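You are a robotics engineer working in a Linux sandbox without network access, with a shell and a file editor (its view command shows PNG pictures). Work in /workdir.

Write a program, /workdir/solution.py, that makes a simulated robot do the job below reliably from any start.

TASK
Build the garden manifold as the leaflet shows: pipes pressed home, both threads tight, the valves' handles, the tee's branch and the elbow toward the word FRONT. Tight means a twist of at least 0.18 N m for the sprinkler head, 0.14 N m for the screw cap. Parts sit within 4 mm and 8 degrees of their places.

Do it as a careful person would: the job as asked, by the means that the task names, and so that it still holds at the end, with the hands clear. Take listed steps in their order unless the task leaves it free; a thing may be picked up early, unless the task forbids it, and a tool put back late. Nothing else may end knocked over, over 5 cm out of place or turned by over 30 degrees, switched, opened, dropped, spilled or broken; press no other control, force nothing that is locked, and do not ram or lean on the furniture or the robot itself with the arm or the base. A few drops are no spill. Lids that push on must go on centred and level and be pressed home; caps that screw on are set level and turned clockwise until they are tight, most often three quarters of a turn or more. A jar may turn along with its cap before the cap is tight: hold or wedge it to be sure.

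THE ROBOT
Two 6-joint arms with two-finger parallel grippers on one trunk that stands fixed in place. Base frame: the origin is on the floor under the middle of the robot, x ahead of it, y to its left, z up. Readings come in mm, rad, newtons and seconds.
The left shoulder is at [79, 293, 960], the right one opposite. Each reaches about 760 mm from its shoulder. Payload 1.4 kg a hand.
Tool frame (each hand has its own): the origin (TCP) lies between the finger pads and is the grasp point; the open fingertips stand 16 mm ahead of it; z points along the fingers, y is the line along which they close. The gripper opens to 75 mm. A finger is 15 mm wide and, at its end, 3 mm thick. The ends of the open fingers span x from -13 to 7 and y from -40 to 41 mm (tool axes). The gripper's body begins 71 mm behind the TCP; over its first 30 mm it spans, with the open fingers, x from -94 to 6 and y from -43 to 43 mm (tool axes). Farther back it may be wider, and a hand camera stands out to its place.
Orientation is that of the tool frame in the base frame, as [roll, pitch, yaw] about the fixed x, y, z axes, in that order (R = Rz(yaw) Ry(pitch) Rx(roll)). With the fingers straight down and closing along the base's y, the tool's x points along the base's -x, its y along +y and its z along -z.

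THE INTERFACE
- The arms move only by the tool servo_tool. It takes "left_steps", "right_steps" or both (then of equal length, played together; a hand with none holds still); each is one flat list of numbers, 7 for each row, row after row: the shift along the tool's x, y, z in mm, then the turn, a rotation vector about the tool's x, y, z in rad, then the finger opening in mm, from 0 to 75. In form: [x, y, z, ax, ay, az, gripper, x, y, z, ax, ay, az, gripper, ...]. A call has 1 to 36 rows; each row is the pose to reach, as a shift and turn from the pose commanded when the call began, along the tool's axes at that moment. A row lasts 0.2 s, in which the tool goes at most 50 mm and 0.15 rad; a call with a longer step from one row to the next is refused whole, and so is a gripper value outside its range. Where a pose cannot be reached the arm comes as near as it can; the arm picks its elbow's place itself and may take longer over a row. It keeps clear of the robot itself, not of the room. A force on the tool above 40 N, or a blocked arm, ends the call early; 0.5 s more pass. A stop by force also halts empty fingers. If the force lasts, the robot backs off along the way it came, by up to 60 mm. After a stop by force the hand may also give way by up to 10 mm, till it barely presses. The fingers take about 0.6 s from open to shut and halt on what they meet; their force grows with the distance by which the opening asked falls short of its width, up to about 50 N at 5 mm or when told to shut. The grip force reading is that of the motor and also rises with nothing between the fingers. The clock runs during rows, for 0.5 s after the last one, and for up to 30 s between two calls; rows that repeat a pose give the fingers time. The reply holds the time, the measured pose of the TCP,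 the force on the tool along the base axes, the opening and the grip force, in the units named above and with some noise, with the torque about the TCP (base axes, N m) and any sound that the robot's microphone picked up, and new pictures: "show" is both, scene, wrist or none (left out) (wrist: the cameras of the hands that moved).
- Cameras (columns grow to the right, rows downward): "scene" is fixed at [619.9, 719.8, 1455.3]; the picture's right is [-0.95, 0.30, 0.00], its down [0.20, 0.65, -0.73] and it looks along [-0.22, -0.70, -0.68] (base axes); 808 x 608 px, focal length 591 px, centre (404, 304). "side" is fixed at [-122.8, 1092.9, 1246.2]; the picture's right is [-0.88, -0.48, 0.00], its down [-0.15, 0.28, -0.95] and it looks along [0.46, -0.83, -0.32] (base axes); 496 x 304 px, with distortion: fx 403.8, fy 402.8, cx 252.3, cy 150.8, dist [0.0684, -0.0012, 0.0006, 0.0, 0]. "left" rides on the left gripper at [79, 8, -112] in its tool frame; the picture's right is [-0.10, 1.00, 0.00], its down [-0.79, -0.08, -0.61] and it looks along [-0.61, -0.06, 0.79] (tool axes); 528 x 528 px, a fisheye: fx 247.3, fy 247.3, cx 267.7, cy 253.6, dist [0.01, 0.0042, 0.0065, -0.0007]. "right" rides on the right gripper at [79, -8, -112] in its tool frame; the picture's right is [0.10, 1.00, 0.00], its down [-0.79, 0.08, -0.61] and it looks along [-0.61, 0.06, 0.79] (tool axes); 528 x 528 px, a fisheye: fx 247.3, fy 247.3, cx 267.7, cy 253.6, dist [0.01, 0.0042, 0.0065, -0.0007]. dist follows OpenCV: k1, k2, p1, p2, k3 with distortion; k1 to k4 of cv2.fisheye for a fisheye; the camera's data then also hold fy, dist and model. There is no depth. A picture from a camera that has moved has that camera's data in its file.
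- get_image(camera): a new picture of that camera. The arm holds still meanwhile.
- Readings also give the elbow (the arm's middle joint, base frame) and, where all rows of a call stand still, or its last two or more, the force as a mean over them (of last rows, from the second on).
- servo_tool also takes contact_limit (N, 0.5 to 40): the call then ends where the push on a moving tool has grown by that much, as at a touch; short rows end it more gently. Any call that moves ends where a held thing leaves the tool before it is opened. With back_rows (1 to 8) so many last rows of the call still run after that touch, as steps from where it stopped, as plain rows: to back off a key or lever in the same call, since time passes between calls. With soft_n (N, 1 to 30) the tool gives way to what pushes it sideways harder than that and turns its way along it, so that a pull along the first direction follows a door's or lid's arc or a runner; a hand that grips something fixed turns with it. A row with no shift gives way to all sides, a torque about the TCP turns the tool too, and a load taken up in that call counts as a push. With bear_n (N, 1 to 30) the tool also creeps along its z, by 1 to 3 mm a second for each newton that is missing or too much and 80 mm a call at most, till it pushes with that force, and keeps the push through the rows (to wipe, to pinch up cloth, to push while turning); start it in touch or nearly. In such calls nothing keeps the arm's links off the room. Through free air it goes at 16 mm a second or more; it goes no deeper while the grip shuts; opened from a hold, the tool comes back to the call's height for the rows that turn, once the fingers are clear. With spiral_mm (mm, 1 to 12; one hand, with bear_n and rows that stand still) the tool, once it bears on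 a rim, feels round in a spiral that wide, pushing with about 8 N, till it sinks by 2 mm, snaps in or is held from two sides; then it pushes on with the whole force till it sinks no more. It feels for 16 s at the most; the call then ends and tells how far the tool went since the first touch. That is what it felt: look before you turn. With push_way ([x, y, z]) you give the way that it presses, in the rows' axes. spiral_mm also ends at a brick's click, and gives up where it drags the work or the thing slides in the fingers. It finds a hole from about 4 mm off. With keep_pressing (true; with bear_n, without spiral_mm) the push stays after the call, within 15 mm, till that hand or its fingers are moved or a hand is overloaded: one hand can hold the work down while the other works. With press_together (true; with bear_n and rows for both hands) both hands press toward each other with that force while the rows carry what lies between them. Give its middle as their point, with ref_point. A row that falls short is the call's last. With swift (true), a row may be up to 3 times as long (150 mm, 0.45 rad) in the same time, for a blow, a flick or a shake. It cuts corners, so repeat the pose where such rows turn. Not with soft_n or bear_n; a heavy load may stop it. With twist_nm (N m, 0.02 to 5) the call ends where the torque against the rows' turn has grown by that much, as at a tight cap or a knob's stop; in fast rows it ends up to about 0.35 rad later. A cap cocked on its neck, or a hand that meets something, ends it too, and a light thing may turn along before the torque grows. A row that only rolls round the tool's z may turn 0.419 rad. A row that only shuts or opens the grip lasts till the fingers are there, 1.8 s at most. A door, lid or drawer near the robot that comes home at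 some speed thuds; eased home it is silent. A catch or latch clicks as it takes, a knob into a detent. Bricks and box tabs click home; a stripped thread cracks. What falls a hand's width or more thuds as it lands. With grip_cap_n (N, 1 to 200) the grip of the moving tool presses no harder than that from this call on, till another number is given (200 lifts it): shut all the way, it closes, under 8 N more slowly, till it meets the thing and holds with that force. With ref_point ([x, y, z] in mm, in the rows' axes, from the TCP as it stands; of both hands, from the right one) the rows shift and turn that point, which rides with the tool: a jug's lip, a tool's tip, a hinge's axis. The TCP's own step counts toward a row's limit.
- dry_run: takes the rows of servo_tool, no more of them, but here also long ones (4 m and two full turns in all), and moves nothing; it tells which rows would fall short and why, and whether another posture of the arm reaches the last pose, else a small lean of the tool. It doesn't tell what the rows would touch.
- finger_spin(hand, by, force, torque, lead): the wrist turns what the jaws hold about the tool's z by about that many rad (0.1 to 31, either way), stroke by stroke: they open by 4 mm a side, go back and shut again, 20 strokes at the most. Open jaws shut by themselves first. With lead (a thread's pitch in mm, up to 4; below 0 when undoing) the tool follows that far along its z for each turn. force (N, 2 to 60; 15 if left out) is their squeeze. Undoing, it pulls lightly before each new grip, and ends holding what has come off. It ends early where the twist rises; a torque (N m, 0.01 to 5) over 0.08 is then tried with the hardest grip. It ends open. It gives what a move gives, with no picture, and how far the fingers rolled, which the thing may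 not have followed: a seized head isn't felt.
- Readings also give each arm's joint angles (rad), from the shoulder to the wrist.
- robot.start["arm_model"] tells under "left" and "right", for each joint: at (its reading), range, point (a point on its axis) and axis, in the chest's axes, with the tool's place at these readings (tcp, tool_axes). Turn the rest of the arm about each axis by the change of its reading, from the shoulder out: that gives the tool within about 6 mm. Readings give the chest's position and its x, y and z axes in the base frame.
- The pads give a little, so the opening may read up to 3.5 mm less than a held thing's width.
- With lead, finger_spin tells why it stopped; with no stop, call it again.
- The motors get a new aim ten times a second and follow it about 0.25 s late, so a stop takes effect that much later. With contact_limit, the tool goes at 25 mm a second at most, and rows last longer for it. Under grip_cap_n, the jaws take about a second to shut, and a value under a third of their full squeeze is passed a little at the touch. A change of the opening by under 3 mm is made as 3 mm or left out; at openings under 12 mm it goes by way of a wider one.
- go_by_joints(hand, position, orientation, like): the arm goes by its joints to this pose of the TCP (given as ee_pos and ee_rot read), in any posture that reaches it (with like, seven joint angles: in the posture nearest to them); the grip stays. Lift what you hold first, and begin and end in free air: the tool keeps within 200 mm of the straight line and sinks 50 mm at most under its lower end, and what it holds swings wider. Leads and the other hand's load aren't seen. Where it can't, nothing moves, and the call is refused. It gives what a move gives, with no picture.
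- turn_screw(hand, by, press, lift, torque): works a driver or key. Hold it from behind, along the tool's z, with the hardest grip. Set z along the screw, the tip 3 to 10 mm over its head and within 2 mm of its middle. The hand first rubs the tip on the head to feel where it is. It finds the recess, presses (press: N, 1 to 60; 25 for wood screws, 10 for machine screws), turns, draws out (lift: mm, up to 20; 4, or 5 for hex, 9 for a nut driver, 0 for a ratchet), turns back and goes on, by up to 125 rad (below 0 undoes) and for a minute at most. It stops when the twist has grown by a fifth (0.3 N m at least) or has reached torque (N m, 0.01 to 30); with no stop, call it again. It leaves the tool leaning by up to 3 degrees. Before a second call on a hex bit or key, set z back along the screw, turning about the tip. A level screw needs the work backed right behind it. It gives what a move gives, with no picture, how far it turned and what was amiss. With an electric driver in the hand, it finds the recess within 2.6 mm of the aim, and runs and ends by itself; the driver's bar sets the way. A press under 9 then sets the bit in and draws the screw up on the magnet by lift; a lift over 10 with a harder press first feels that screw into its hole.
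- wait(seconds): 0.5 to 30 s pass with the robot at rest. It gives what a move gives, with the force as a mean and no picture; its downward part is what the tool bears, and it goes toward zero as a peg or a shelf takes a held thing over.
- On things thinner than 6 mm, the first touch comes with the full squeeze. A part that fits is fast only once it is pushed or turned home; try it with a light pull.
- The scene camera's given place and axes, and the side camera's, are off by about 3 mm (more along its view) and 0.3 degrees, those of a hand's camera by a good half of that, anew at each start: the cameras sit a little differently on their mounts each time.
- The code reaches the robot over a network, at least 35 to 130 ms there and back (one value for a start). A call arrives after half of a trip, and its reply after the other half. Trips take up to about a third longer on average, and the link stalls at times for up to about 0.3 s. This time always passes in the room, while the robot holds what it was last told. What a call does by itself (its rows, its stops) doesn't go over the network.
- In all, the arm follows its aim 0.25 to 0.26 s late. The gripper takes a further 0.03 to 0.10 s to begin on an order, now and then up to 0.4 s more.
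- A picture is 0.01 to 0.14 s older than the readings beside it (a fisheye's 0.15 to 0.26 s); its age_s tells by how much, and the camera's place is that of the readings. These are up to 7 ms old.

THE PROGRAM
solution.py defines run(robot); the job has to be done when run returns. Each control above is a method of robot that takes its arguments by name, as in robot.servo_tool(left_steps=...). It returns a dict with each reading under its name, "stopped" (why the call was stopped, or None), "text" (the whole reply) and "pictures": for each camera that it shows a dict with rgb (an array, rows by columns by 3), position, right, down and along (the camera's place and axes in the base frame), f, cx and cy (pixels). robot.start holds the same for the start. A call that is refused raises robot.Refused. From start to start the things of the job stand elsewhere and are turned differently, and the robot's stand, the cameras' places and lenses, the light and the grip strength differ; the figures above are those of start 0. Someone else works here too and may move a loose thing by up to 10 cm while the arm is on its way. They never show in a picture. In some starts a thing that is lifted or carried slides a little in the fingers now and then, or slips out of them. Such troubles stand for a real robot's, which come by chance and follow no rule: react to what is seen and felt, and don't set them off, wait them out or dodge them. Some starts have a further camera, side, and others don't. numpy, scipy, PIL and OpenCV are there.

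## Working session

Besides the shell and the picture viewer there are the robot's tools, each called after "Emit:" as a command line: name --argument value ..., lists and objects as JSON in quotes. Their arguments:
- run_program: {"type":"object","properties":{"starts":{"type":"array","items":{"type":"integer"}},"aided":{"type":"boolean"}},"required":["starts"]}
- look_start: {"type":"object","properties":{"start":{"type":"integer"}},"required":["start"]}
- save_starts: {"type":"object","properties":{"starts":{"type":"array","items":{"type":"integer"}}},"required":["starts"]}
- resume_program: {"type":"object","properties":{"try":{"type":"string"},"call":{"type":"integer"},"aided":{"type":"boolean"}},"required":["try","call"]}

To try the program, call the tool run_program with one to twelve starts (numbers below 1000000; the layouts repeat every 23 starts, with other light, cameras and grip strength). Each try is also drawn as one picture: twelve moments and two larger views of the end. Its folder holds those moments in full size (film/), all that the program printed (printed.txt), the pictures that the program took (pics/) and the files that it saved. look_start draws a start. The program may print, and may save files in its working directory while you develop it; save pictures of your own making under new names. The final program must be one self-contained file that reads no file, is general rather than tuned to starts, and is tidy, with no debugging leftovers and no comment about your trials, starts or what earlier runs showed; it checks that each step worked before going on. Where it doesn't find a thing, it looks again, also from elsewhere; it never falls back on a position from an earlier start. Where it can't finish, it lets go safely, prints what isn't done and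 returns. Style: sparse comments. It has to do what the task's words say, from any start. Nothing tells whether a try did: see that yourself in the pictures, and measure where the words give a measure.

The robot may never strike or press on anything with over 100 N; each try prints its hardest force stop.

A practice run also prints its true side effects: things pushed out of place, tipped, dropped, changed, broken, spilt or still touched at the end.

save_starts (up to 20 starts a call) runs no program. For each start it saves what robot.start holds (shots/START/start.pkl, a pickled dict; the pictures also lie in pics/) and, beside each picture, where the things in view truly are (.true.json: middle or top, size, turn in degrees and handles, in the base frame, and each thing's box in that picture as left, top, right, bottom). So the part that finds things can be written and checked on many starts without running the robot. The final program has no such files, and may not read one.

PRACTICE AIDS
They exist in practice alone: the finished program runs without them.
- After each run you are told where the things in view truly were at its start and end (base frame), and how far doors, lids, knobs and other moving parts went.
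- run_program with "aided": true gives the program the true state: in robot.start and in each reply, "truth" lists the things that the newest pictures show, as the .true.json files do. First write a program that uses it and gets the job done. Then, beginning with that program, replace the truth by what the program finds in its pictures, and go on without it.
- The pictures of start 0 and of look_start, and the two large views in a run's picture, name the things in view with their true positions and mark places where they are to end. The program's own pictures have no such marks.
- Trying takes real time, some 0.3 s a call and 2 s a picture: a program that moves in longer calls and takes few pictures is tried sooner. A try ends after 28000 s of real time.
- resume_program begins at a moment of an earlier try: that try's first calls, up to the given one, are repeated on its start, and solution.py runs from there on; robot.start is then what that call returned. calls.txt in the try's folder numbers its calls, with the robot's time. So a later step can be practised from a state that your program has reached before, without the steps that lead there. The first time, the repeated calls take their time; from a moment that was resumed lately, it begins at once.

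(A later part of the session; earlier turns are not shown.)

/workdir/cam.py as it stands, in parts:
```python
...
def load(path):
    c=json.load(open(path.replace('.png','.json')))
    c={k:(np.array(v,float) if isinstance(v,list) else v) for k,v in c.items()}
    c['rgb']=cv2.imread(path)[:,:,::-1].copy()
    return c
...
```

View /workdir/v/a.png

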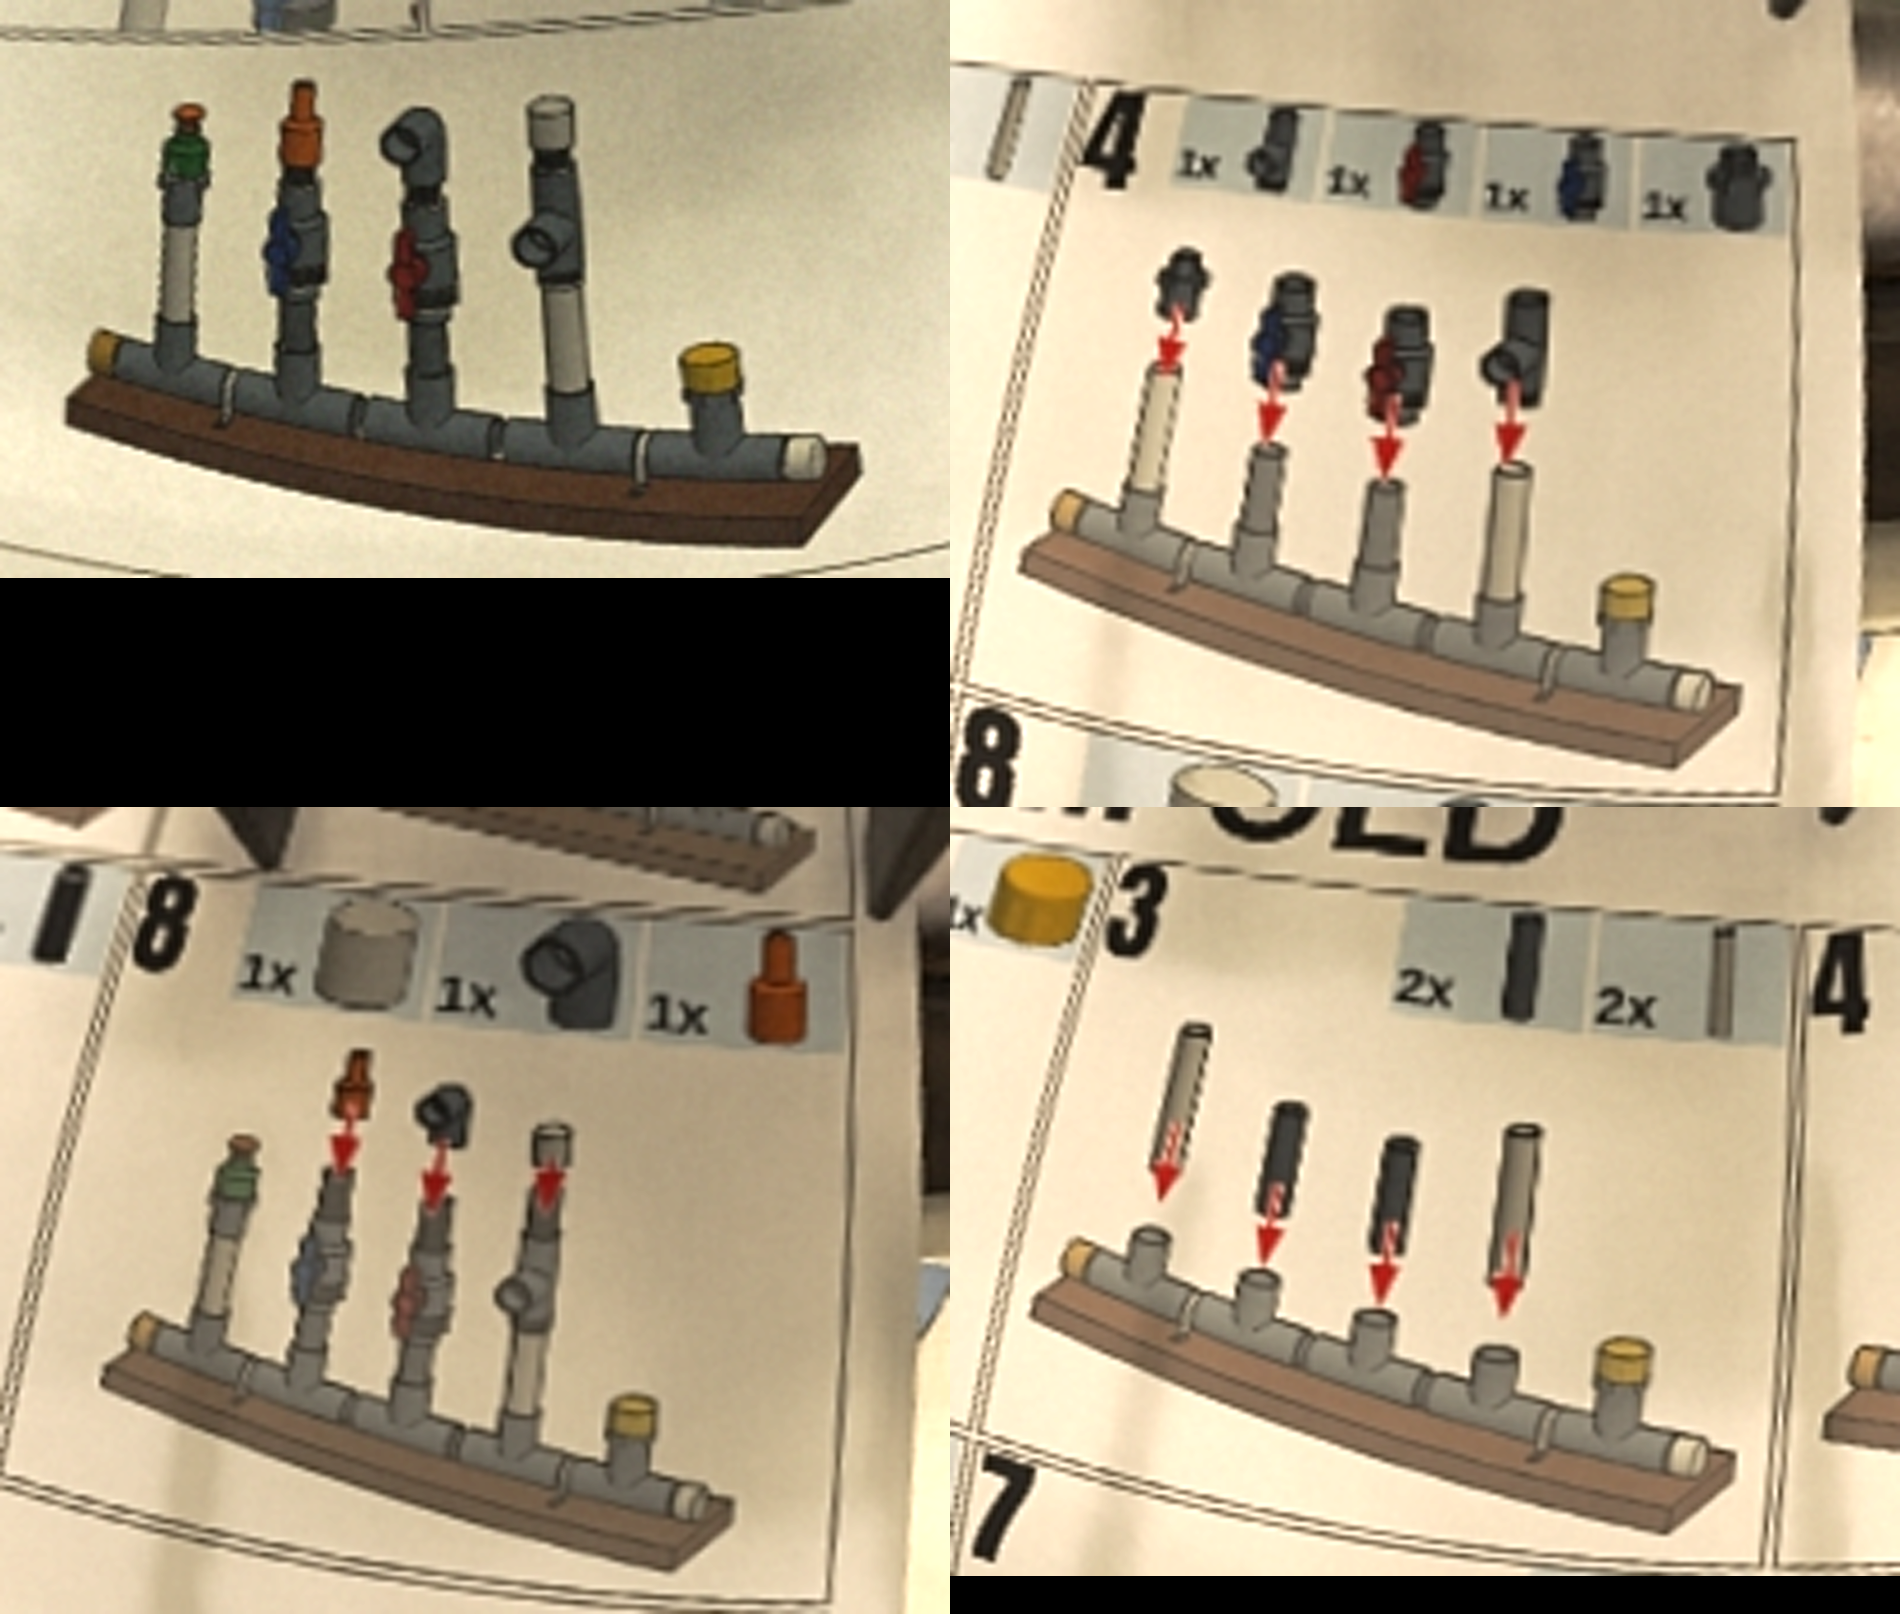

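View /workdir/v/004_start30.png

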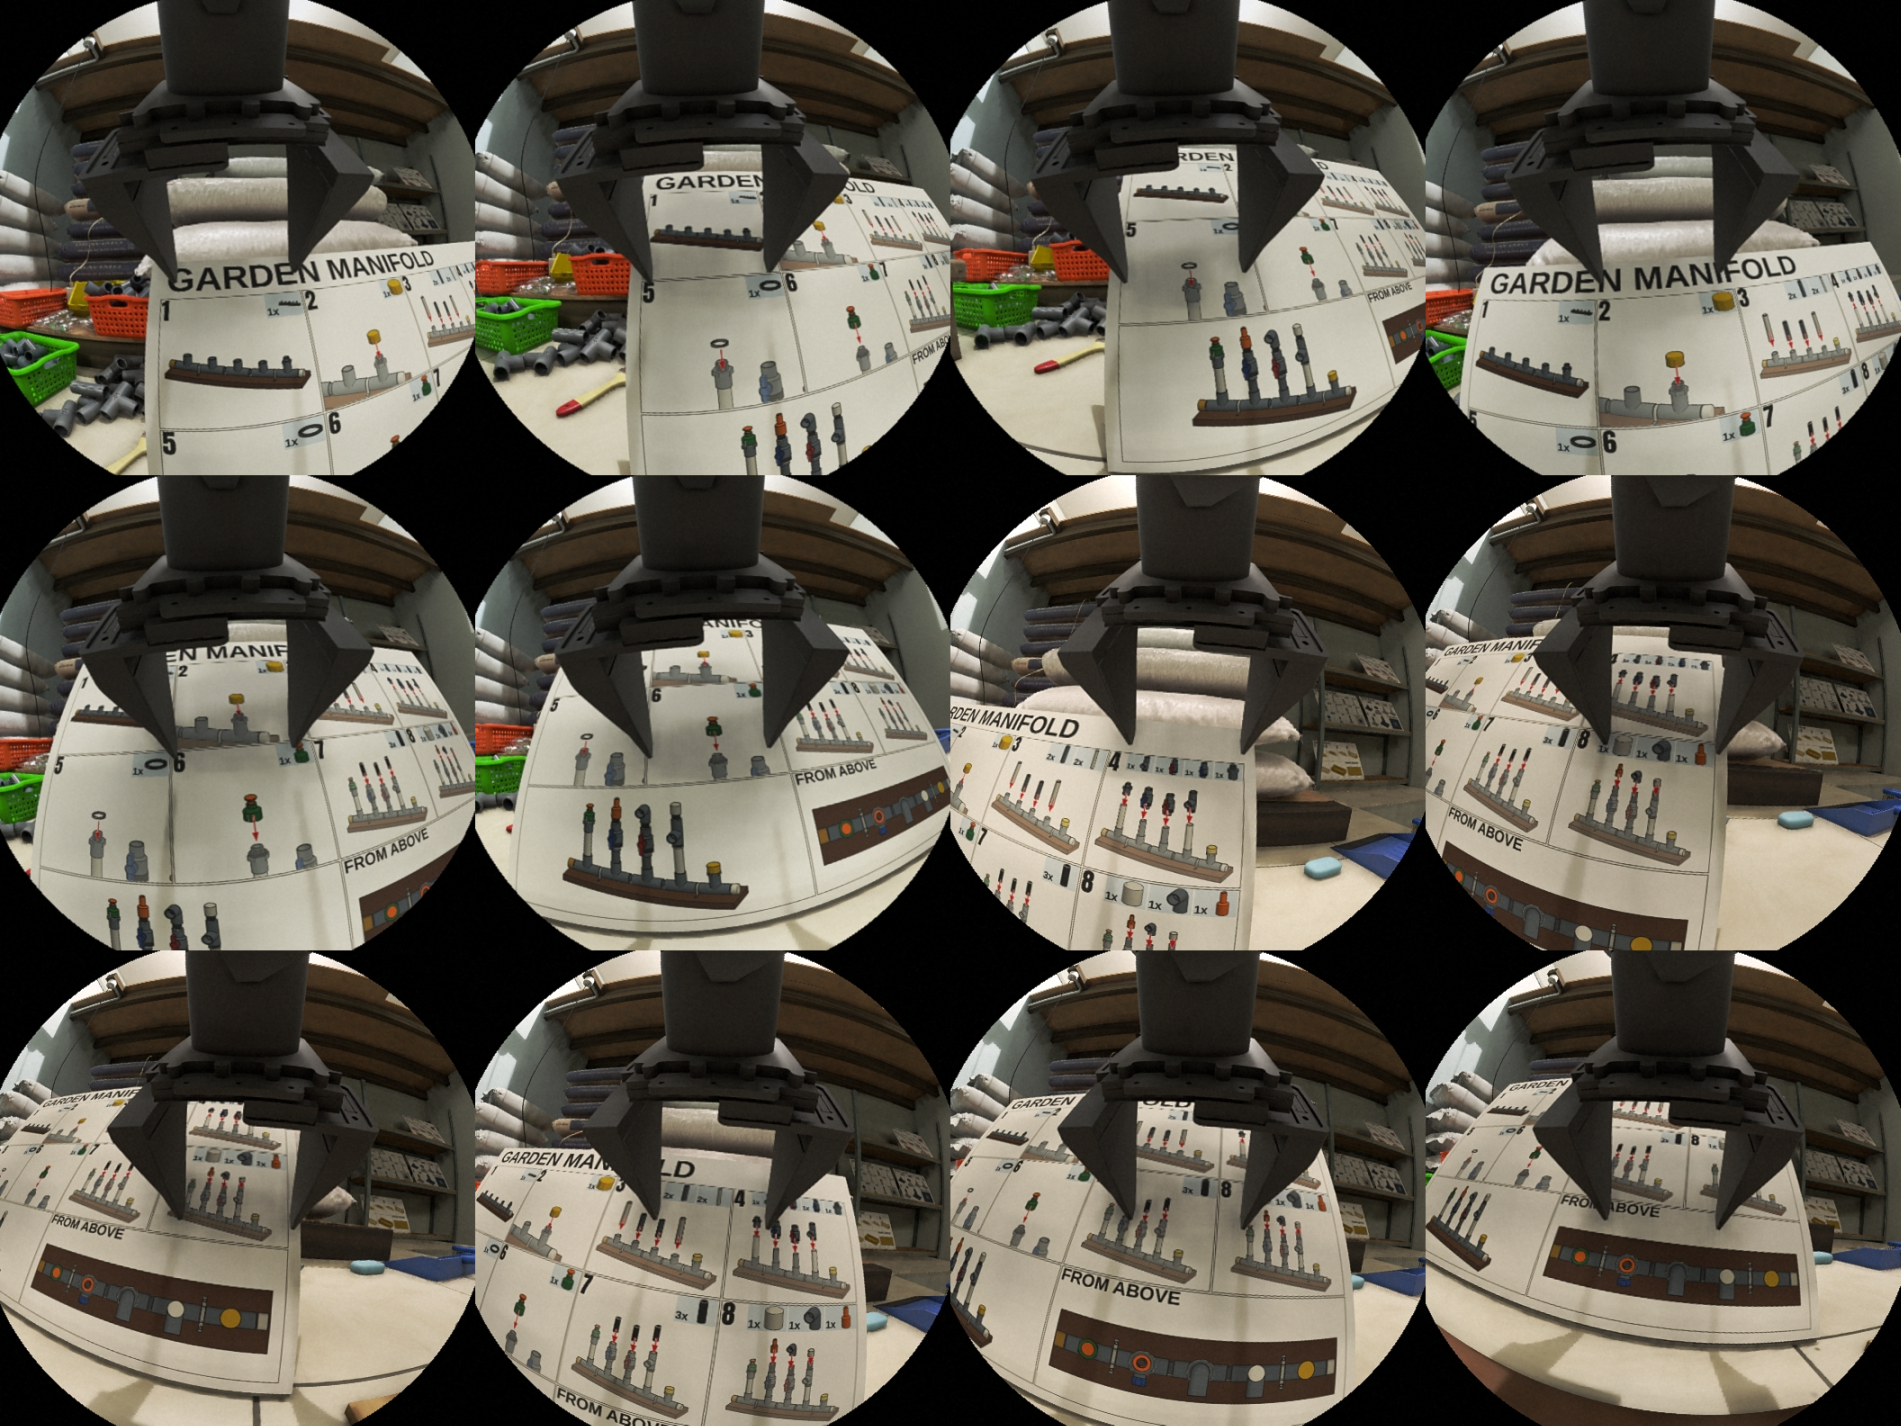

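```bash
cd /workdir; python3 - <<'E'
import pickle, numpy as np
from scipy.spatial.transform import Rotation as Rot
np.set_printoptions(precision=3,suppress=True,linewidth=150)
for s in (0,1,2,5):
  d=pickle.load(open(f'shots/{s}/start.pkl','rb'))
  print(s,d['chest position'],d['left_ee_pos'],d['right_ee_pos'],d['left_ee_rot'],d['right_ee_rot'])
  for h in ('left','right'):
    m=d['arm_model'][h]
    P=np.array(m['point']);A=np.array(m['axis']);q=np.array(m['at']);t=np.array(m['tcp']);T=np.array(m['tool_axes']).T
    target=np.array([0,0,0,np.pi/2,np.pi/2,np.pi/2,0])
    for j in range(7):
        if j==2: continue
        R=Rot.from_rotvec(A[j]/np.linalg.norm(A[j])*(target[j]-q[j])).as_matrix()
        P[j+1:]=(P[j+1:]-P[j])@R.T+P[j];A[j+1:]=A[j+1:]@R.T;t=R@(t-P[j])+P[j];T=R@T
    if s<2: print(h);print(np.c_[P,A]);print(t);print(T)
for s in range(40):
  d=pickle.load(open(f'shots/{s}/start.pkl','rb'))
  print(s,d['chest position'],d['left_ee_pos'],d['right_ee_pos'],d['pictures']['scene']['position'],d['pictures']['side']['position'] if 'side' in d['pictures'] else None)
E
```

```text
0 [-0.0, -0.1, 959.8] [356.5, 172.1, 949.2] [268.3, -454.9, 1018.5] [3.136, 0.007, 3.142] [-3.126, 0.0, 3.138]
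left
[[ 60.    300.    -40.9     0.      0.     -1.   ]
 [ 80.002 300.007   0.      0.      1.      0.   ]
 [ 80.002 300.007   0.      0.      0.      0.   ]
 [ 80.06  300.026 263.972   0.      1.     -0.   ]
 [324.984 299.982 323.947   0.      1.     -0.   ]
 [364.538 300.053 249.974   1.     -0.     -0.   ]
 [325.033 300.005 214.645   0.      0.      1.   ]]
[281.027 299.997  83.643]
[[-1.  0. -0.]
 [-0.  1. -0.]
 [ 0. -0. -1.]]
right
[[  60.    -300.     -40.9      0.       0.       1.   ]
 [  79.962 -299.976    0.       0.       1.       0.   ]
 [  79.962 -299.976    0.       0.       0.       0.   ]
 [  79.977 -299.973  263.964    0.       1.      -0.   ]
 [ 324.973 -300.003  324.027    0.       1.      -0.   ]
 [ 364.468 -299.99   250.022   -1.       0.      -0.   ]
 [ 325.027 -300.029  214.72     0.       0.      -1.   ]]
[ 280.999 -299.937   83.683]
[[-1. -0.  0.]
 [-0.  1.  0.]
 [-0.  0. -1.]]
1 [-0.1, 0.0, 960.1] [255.8, 474.8, 1014.7] [299.7, -144.2, 1005.7] [3.128, -0.002, -3.138] [3.135, 0.0, -3.138]
left
[[ 60.    300.    -40.9     0.      0.     -1.   ]
 [ 80.064 299.986   0.     -0.      1.      0.   ]
 [ 80.064 299.986   0.      0.      0.      0.   ]
 [ 79.998 300.014 264.     -0.      1.     -0.   ]
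 [325.031 299.957 324.018  -0.      1.      0.   ]
 [364.519 300.046 249.962   1.      0.     -0.   ]
 [324.954 300.016 214.714   0.      0.      1.   ]]
[280.982 299.999  83.692]
[[-1. -0. -0.]
 [ 0.  1. -0.]
 [ 0. -0. -1.]]
right
[[  60.    -300.     -40.9      0.       0.       1.   ]
 [  79.96  -299.945   -0.       0.       1.       0.   ]
 [  79.96  -299.945   -0.       0.       0.       0.   ]
 [  80.041 -299.956  264.025    0.       1.       0.   ]
 [ 325.024 -299.962  323.985    0.       1.       0.   ]
 [ 364.503 -299.979  250.047   -1.       0.      -0.   ]
 [ 324.962 -300.035  214.684    0.       0.      -1.   ]]
[ 280.992 -299.982   83.771]
[[-1.  0.  0.]
 [ 0.  1.  0.]
 [ 0.  0. -1.]]
2 [-0.0, 0.0, 959.9] [271.7, 38.8, 950.9] [256.5, -588.1, 950.0] [-3.135, 0.014, 3.136] [-3.129, 0.0, 3.137]
5 [0.1, 0.0, 960.0] [265.2, 71.9, 1003.1] [311.8, -241.1, 1010.7] [3.138, 0.009, 3.14] [3.133, 0.005, 3.142]
0 [-0.0, -0.1, 959.8] [356.5, 172.1, 949.2] [268.3, -454.9, 1018.5] [ 619.9  719.8 1455.3] [-122.8 1092.9 1246.2]
1 [-0.1, 0.0, 960.1] [255.8, 474.8, 1014.7] [299.7, -144.2, 1005.7] [ 545.2 -778.9 1405. ] [ -43.4 -721.9 1269.4]
2 [-0.0, 0.0, 959.9] [271.7, 38.8, 950.9] [256.5, -588.1, 950.0] [ -97.4  568.5 1848.5] [ -97.8 -941.  1135. ]
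3 [-0.2, -0.2, 960.0] [269.2, 452.4, 986.5] [339.2, -199.5, 948.6] [1011.6 -305.  1575. ] [ 114.8 -882.7 1179.4]
4 [0.2, 0.0, 960.2] [316.9, 533.3, 948.6] [336.2, -511.3, 948.8] [ 825.8 -485.1 1629.7] [ -134.3 -1192.5  1141.4]
5 [0.1, 0.0, 960.0] [265.2, 71.9, 1003.1] [311.8, -241.1, 1010.7] [ 660.2 -763.1 1494.6] [ 113.5 -975.  1185.6]
6 [-0.0, -0.1, 959.8] [269.3, 37.6, 949.9] [282.2, -178.4, 1010.4] [ 794.9 -776.2 1925.4] [ -15.8 -955.  1216. ]
7 [0.2, 0.0, 960.1] [287.2, 167.8, 982.5] [359.6, -474.0, 949.1] [ 729.4 -545.3 1598.9] [  41.7  897.2 1087.8]
8 [0.1, -0.2, 960.1] [279.5, 184.0, 1024.0] [323.8, -84.3, 949.1] [ 758.3 -662.1 1368.6] [ -66.9  844.6 1057. ]
9 [-0.1, -0.1, 960.1] [264.5, 64.2, 1001.5] [354.5, -172.2, 949.0] [ -141.7 -1411.1  1817.4] [  -9.   710.6 1178.6]
10 [-0.1, -0.1, 960.1] [284.9, 432.1, 1005.0] [293.4, -559.5, 949.6] [1085.8 -281.9 1596.2] [ -245.8 -1138.9  1250.6]
11 [-0.0, 0.1, 960.0] [309.8, 127.8, 949.0] [257.7, -469.9, 982.3] [-154.   546.  1869.6] [ -80.9 -772.8 1118.1]
12 [-0.0, -0.0, 960.0] [322.1, 84.7, 949.1] [334.0, -208.3, 948.6] [ 917.9  328.3 1558.2] [ -80.  1077.4 1150.7]
13 [-0.1, -0.0, 960.0] [233.8, 501.2, 966.8] [360.9, -473.0, 947.3] [ 744.6  769.2 1367.3] [ -498.7 -1346.   1474.2]
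14 [0.1, -0.0, 960.1] [314.7, 107.6, 975.1] [295.3, -560.9, 950.0] [  30.9  373.7 1612.9] [ 187.3  755.4 1161.8]
15 [-0.0, -0.1, 960.1] [309.5, 121.9, 949.9] [308.0, -125.9, 1003.4] [ 679.6 -582.8 1543.2] [ -516.8 -1308.3  1503.6]
16 [0.1, -0.1, 960.0] [335.3, 512.3, 949.6] [318.8, -535.9, 950.7] [1058.2 -502.6 1566.4] [ -24.1 -803.4 1266.4]
17 [-0.0, 0.1, 960.0] [258.8, 83.9, 1000.8] [339.8, -245.6, 949.0] [ 848.7 -666.2 1469.2] [ 144.6  759.5 1222.9]
18 [0.0, -0.1, 960.0] [267.8, 453.9, 1015.2] [259.0, -470.5, 978.0] [  74.3  911.1 1757.4] [  55.  1215.2 1131.6]
19 [0.1, 0.1, 960.2] [271.3, 42.0, 949.3] [334.5, -327.6, 994.0] [ 939.6 -571.8 1524.7] [ -190.  -1259.5  1397.3]
20 [-0.1, 0.1, 960.1] [319.8, 96.6, 948.9] [315.9, -534.2, 949.7] [ 523.2 -858.8 1404.3] [-110.3 -819.2 1123.4]
21 [-0.1, -0.1, 960.2] [267.4, 52.5, 982.5] [293.2, -157.9, 1023.2] [-439.6 -854.5 1606. ] [  77.5 -928.3 1280.6]
22 [0.1, 0.0, 959.9] [306.9, 123.7, 949.2] [338.3, -203.1, 948.5] [ 521.6 -664.7 1596.3] [  40.5 -887.8 1064.2]
23 [0.1, 0.1, 959.9] [300.2, 149.7, 1013.3] [270.8, -457.3, 978.2] [ 495.3  764.9 1406.6] [-162.7 1063.4 1246.6]
24 [0.1, 0.1, 959.9] [302.0, 144.2, 978.1] [306.3, -133.5, 1009.7] [ 797.8 -504.7 1596.3] [ -15.2  734.2 1279. ]
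25 [0.0, 0.1, 959.9] [273.3, 27.1, 950.9] [209.7, -511.8, 1016.3] [ 780.8 -601.8 1638.5] [  114.  -1040.4  1126.4]
26 [-0.1, 0.0, 960.0] [299.1, 149.4, 985.8] [350.4, -179.6, 948.6] [ 920.5  187.6 1634.9] [ 207.7  833.8 1117.5]
27 [0.0, 0.1, 960.0] [285.9, 175.5, 1020.9] [338.1, -514.8, 949.0] [ 773.9 -797.2 1391.7] [ 214.6  904.8 1051.3]
28 [0.1, -0.1, 960.3] [316.1, 102.5, 949.6] [341.8, -196.8, 950.0] [ 974.6 -272.3 1575.3] [ -209.3 -1218.1  1267.7]
29 [-0.1, -0.0, 959.9] [266.6, 51.2, 977.7] [292.2, -160.9, 1022.0] [ 717.2 -735.7 1509.7] [   76.2 -1004.   1155.2]
30 [0.0, 0.0, 960.0] [349.7, 183.3, 949.3] [267.4, -66.9, 986.2] [ 923.1   97.5 1679.2] [ 151.6  959.2 1050.3]
31 [0.0, 0.0, 960.0] [274.9, 188.5, 1019.6] [360.2, -473.7, 948.2] [ 620.5  613.2 1599.2] [   0.8  836.  1214.4]
32 [-0.1, -0.1, 960.0] [323.3, 84.1, 949.8] [307.7, -545.2, 950.6] [-234.7  491.5 1885.7] [  47.3 1107.  1187.7]
33 [-0.1, 0.1, 960.0] [267.0, 52.3, 1008.1] [342.2, -196.3, 949.0] [ 829.6 -589.1 1590.5] [ -250.7 -1152.7  1134.1]
34 [0.1, 0.0, 960.0] [306.8, 135.8, 1001.5] [257.8, -470.1, 987.0] [1005.3 -523.8 1481.3] [ 219.8 -918.  1115. ]
35 [0.1, 0.1, 960.1] [357.0, 477.3, 950.2] [361.2, -224.3, 948.7] [-255.4  691.9 1882.5] [-559.  -972.4 1339.3]
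36 [0.0, -0.1, 960.0] [331.0, 211.8, 947.9] [286.3, -424.7, 969.5] [ 741.5  607.  1554.5] [ 169.   951.7 1056. ]
37 [0.2, 0.1, 959.9] [320.1, 99.0, 949.5] [329.2, -217.5, 949.0] [ 918.2  175.4 1605.8] [ 162.6 -953.3 1120.4]
38 [0.0, -0.1, 960.1] [281.4, 181.0, 999.0] [315.7, -111.4, 949.9] [ 836.7  290.4 1646.9] [   9.2 -840.8 1087.3]
39 [-0.1, 0.1, 960.2] [269.0, 453.7, 1012.8] [346.3, -190.8, 969.4] [ 119.1 -545.7 1644.6] [  19.7 1191.7 1164. ]
```

```bash
mkdir -p /workdir/src; cd /workdir; cat > kin.py <<'E'
import numpy as np
from scipy.spatial.transform import Rotation as Rot
SIDE={'left':1.0,'right':-1.0}
LO=np.array([-2.5,-1.536,0.30,-1.536,0.035,-2.059]); HI=np.array([2.5,2.059,3.054,1.536,3.107,2.059])
FORE=np.hypot(245,60); BEND=np.arctan2(60,245)
def Rz(a): c,s=np.cos(a),np.sin(a); return np.array([[c,-s,0],[s,c,0],[0,0,1.]])
def Ry(a): c,s=np.cos(a),np.sin(a); return np.array([[c,0,s],[0,1,0],[-s,0,c]])
def Rx(a): c,s=np.cos(a),np.sin(a); return np.array([[1,0,0],[0,c,-s],[0,s,c]])
DOWN=np.diag([-1.,1,-1])
def tool(heading,tilt): return Rz(heading)@Ry(-tilt)@DOWN
def fk(h,q):
    """q: bearing, shoulder, elbow, wrist pitch, wrist swing (about outward x, pi/2 neutral), roll (about z up)"""
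    R=Rz(q[0]); p=np.array([60,300*SIDE[h],960.])+R@[20,0,0]; pts=[p]
    p=p+R@Ry(q[1])@[0,0,264]; pts.append(p)
    p=p+R@Ry(q[1]+q[2]-BEND)@[0,0,FORE]; pts.append(p)
    R=R@Ry(q[1]+q[2]+q[3]-np.pi); p=p+R@[0,0,-74]; pts.append(p)
    R=R@Rx(q[4]-np.pi/2)@Rz(q[5]); p=p+R@[-44,0,-166.3]
    return p,R@DOWN,pts
def from_reading(h,a):
    s=SIDE[h]; return np.array([-s*a[0],a[1],a[3],a[4],np.pi/2+s*(a[5]-np.pi/2),s*a[6]])
def ik(h,p,R):
    w=p-166.3*R[:,2]-44*R[:,0]-[60,300*SIDE[h],960]
    b=np.arctan2(w[1],w[0]); M=Rz(-b)@R@DOWN
    pitch=np.arctan2(M[0,2],M[2,2]); swing=np.arcsin(-M[1,2]); roll=np.arctan2(M[1,0],M[1,1])
    r=np.hypot(w[0],w[1])-20+74*np.sin(pitch); z=w[2]+74*np.cos(pitch); d=np.hypot(r,z)
    c=(d*d-264**2-FORE**2)/(2*264*FORE)
    e=np.arccos(np.clip(c,-1,1)); s=np.arctan2(r,z)-np.arctan2(FORE*np.sin(e),264+FORE*np.cos(e))
    q=np.array([b,s,e+BEND,pitch+np.pi-s-e-BEND,swing+np.pi/2,roll])
    return q,264+FORE-d
def ok(h,p,R,m=0.05,slack=8):
    q,sl=ik(h,np.array(p,float),R); return sl>slack and (q>LO+m).all() and (q<HI-m).all()
E
python3 - <<'E'
from kin import *
import pickle,json
np.set_printoptions(precision=3,suppress=True,linewidth=150)
for s in (0,1):
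  d=pickle.load(open(f'shots/{s}/start.pkl','rb'))
  for h in SIDE:
    q=from_reading(h,d['arm_model'][h]['at']); p,R,_=fk(h,q)
    print(p,d[h+'_ee_pos'],Rot.from_matrix(R).as_euler('xyz'),d[h+'_ee_rot']); print(q,ik(h,p,R))
q=from_reading('left',[0.654, 0.817, 0.0, 1.265, 0.236, 2.087, 0.414]);p,R,_=fk('left',q);print(p,Rot.from_matrix(R).as_euler('xyz'),'572.7, -9.3, 889.6  3.12, 0.939, 3.119')
print('reach radius by tilt and z')
for t in (0,10,20,30,40,45,50,60,75,90):
    row=[]
    for z in (740,780,820,860,900,940,980,1020):
        rs=[r for r in range(100,820,2) if ok('left',[60+r,300,z],tool(0,np.radians(t)))]
        row.append(f"{min(rs)}-{max(rs)}" if rs else '-')
    print(t,row)
for s in range(23):
    T={t['name']:t for t in json.load(open(f'shots/{s}/pics/000_scene.true.json'))['things']}
    H=T['manifold header']; a=np.radians(H['yaw']); u=np.array([np.cos(a),np.sin(a)])
    P=[np.array(H['centre'][:2])+u*k*80 for k in range(-2,3)]
    print(s,H['centre'],H['yaw'],'L',[int(np.linalg.norm(p-[60,300])) for p in P],'R',[int(np.linalg.norm(p-[60,-300])) for p in P])
E
```

```text
[356.593 172.005 949.25 ] [356.5, 172.1, 949.2] [3.136 0.007 3.141] [3.136, 0.007, 3.142]
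[-0.363  0.353  1.529  1.255  1.579  0.363] (array([-0.363,  0.353,  1.529,  1.255,  1.579,  0.363]), np.float64(103.51091348226078))
[ 268.418 -454.947 1018.518] [268.3, -454.9, 1018.5] [-3.126 -0.     3.138] [-3.126, 0.0, 3.138]
[-0.543  0.094  1.574  1.466  1.557  0.539] (array([-0.543,  0.094,  1.574,  1.466,  1.557,  0.539]), np.float64(110.5650089114373))
[ 255.806  474.941 1014.811] [255.8, 474.8, 1014.7] [ 3.127 -0.003 -3.137] [3.128, -0.002, -3.138]
[ 0.623  0.096  1.587  1.452  1.584 -0.619] (array([ 0.623,  0.096,  1.587,  1.452,  1.584, -0.619]), np.float64(112.69135815770409))
[ 299.791 -144.201 1005.442] [299.7, -144.2, 1005.7] [ 3.134 -0.    -3.138] [3.135, 0.0, -3.138]
[ 0.499  0.199  1.505  1.434  1.578 -0.495] (array([ 0.499,  0.199,  1.505,  1.434,  1.578, -0.495]), np.float64(99.78141513274994))
[572.743  -9.008 889.086] [3.121 0.938 3.121] 572.7, -9.3, 889.6  3.12, 0.939, 3.119
reach radius by tilt and z
0 ['100-482', '100-480', '100-474', '100-464', '100-448', '100-416', '100-368', '188-262']
10 ['114-526', '100-522', '100-514', '100-504', '100-492', '100-474', '100-446', '116-398']
20 ['158-568', '138-564', '100-558', '100-548', '100-534', '100-518', '100-496', '100-470']
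30 ['200-610', '186-606', '140-602', '100-592', '100-580', '100-564', '100-544', '100-518']
40 ['240-648', '234-646', '208-642', '114-636', '100-624', '100-610', '100-592', '100-568']
45 ['256-666', '256-666', '236-662', '136-656', '120-646', '100-632', '100-616', '100-594']
50 ['270-682', '274-682', '262-680', '218-676', '142-666', '120-654', '100-638', '100-618']
60 ['346-710', '302-712', '302-714', '286-710', '184-704', '168-694', '142-682', '124-664']
75 ['484-734', '454-742', '408-746', '340-748', '328-746', '290-740', '210-732', '186-720']
90 ['598-736', '584-750', '564-758', '532-764', '484-768', '364-766', '336-764', '236-756']
0 [564.0, 48.0, 767.0] -90.0 L [512, 532, 563, 603, 650] R [715, 661, 612, 570, 537]
1 [497.0, 64.0, 767.0] -96.0 L [460, 472, 496, 532, 576] R [692, 628, 568, 514, 467]
2 [464.0, -95.0, 767.0] -92.0 L [472, 514, 565, 621, 683] R [548, 496, 453, 420, 400]
3 [516.0, 11.0, 767.0] -93.0 L [482, 505, 539, 583, 633] R [661, 603, 551, 507, 472]
4 [533.0, 53.0, 767.0] -91.0 L [483, 502, 533, 573, 621] R [699, 642, 590, 544, 508]
5 [410.0, -53.0, 767.0] 110.0 L [645, 570, 497, 425, 358] R [416, 414, 428, 455, 495]
6 [418.0, -44.0, 767.0] -86.0 L [392, 440, 496, 558, 624] R [541, 486, 440, 404, 381]
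7 [441.0, 121.0, 767.0] -90.0 L [381, 393, 420, 460, 509] R [694, 629, 567, 511, 461]
8 [509.0, 115.0, 767.0] -95.0 L [463, 467, 485, 515, 554] R [737, 672, 611, 554, 504]
9 [499.0, -37.0, 767.0] -93.0 L [481, 512, 553, 602, 657] R [615, 560, 511, 471, 442]
10 [520.0, -40.0, 767.0] -90.0 L [493, 528, 572, 622, 679] R [622, 572, 528, 493, 470]
11 [573.0, 5.0, 767.0] -88.0 L [525, 553, 591, 637, 689] R [688, 639, 596, 562, 538]
12 [450.0, -44.0, 767.0] -97.0 L [449, 479, 520, 569, 624] R [582, 521, 466, 419, 383]
13 [530.0, 102.0, 767.0] -90.0 L [471, 484, 510, 546, 590] R [732, 673, 618, 569, 528]
14 [520.0, -40.0, 767.0] -90.0 L [493, 528, 572, 622, 679] R [622, 572, 528, 493, 470]
15 [381.0, 65.0, 767.0] 113.0 L [541, 468, 397, 331, 272] R [441, 457, 486, 525, 573]
16 [570.0, 10.0, 767.0] -90.0 L [526, 551, 586, 630, 680] R [693, 642, 596, 559, 531]
17 [418.0, -41.0, 767.0] -84.0 L [386, 436, 494, 557, 624] R [539, 486, 441, 407, 387]
18 [540.0, 16.0, 767.0] -90.0 L [495, 521, 557, 602, 653] R [676, 622, 574, 534, 504]
19 [451.0, -87.0, 767.0] -84.0 L [438, 490, 550, 614, 681] R [527, 481, 445, 421, 411]
20 [497.0, 10.0, 767.0] -88.0 L [450, 482, 524, 574, 631] R [637, 583, 535, 496, 467]
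21 [449.0, -43.0, 767.0] -84.0 L [415, 462, 518, 580, 645] R [558, 508, 466, 435, 417]
22 [506.0, 5.0, 767.0] -84.0 L [450, 487, 534, 588, 648] R [632, 582, 540, 507, 485]
```

```bash
cd /workdir; cat > exp_common.py <<'E'
import numpy as np, pickle, json, time
from scipy.spatial.transform import Rotation as Rot
np.set_printoptions(precision=2,suppress=True,linewidth=170)
def pose(r,h):
    return np.array(r[h+'_ee_pos']), Rot.from_euler('xyz',r[h+'_ee_rot']).as_matrix()
class Arm:
    def __init__(s,robot,h):
        s.robot,s.h=robot,h; s.r=robot.start; s.C=pose(s.r,h); s.g=75
    def rows(s,poses,show='none',**kw):
        p,R=s.C; rows=[]
        for p2,R2 in poses:
            rows+=list(R.T@(np.array(p2)-p))+list(Rot.from_matrix(R.T@R2).as_rotvec())+[s.g]
        s.r=s.robot.servo_tool(**{s.h+'_steps':[float(x) for x in rows]},show=show,**kw)
        s.C=np.array(poses[-1][0],float),poses[-1][1]
        if s.r['stopped'] or 'out of reach' in s.r['text']:
            print('STOP',s.r['stopped'],[l for l in s.r['text'].split('\n') if 'reach' in l]); s.C=pose(s.r,s.h)
        return s.r
    def go(s,p2,R2=None,hold=1,v=40,**kw):
        p,R=s.C; R2=R if R2 is None else R2; p2=np.array(p2,float)
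        w=Rot.from_matrix(R2@R.T).as_rotvec()
        n=int(max(np.linalg.norm(p2-p)/v,np.linalg.norm(w)/0.12))+1
        return s.rows([(p+(p2-p)*min(i/n,1),Rot.from_rotvec(w*min(i/n,1)).as_matrix()@R) for i in range(1,n+1+hold)],**kw)
    def err(s):
        p,R=pose(s.r,s.h); return np.r_[p-s.C[0],np.degrees(Rot.from_matrix(R@s.C[1].T).as_rotvec())]
    def log(s,tag=''):
        print(tag,'t',s.r['clock'],'cmd',s.C[0],'err',s.err(),'F',s.r[s.h+'_wrist_force'],'T',s.r[s.h+'_wrist_torque'],'gap',s.r[s.h+'_finger_gap'],s.r[s.h+'_grasp_force'])
E
cat kin.py exp_common.py > solution.py; cat >> solution.py <<'E'
def run(robot):
    t0=time.time()
    A=Arm(robot,'right')
    R=tool(0.5,np.radians(45)); p=np.array([520,-80,930.])
    A.go(p,R); A.log()
    for ax in range(3):
        e=np.eye(3)[ax]
        for d in (1,2,3,4,6,8,10,9,8,6,4,2,0,-2,-4,-6,-3,0):
            A.go(p+e*d,hold=0); A.log(f'ax{ax} {d}')
    A.r=robot.wait(seconds=3); A.log('wait')
    print('real',time.time()-t0)
    for amp in (4,8,12):
      for k in range(3):
        A.go(p+np.random.randn(3)*20)
        A.go(p); A.log('plain')
        d=np.array([1,1,1.])/3**.5
        A.rows([(p+amp*(1-i/8)*np.array([np.cos(i*2.2),np.sin(i*2.2),np.cos(i*np.pi)]),R) for i in range(9)]); A.log(f'dither {amp}')
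    for k in range(4):
        A.go(p+np.random.randn(3)*30); A.go(p,R); A.log('plain')
        for i in range(6):
            pm,Rm=pose(A.r,'right')
            A.go(A.C[0]+(p-pm),R@Rm.T@A.C[1],hold=0)
            pm,Rm=pose(A.r,'right'); print('  iter',pm-p,np.degrees(Rot.from_matrix(Rm@R.T).as_rotvec()))
    print('real',time.time()-t0)
    for i in range(5): robot.get_image(camera='right')
    print('real',time.time()-t0)
    for i in range(3): r=robot.get_image(camera='scene')
    print('real',time.time()-t0)
    print(r['text'],r.keys())
E
```

```text
(no output)
```

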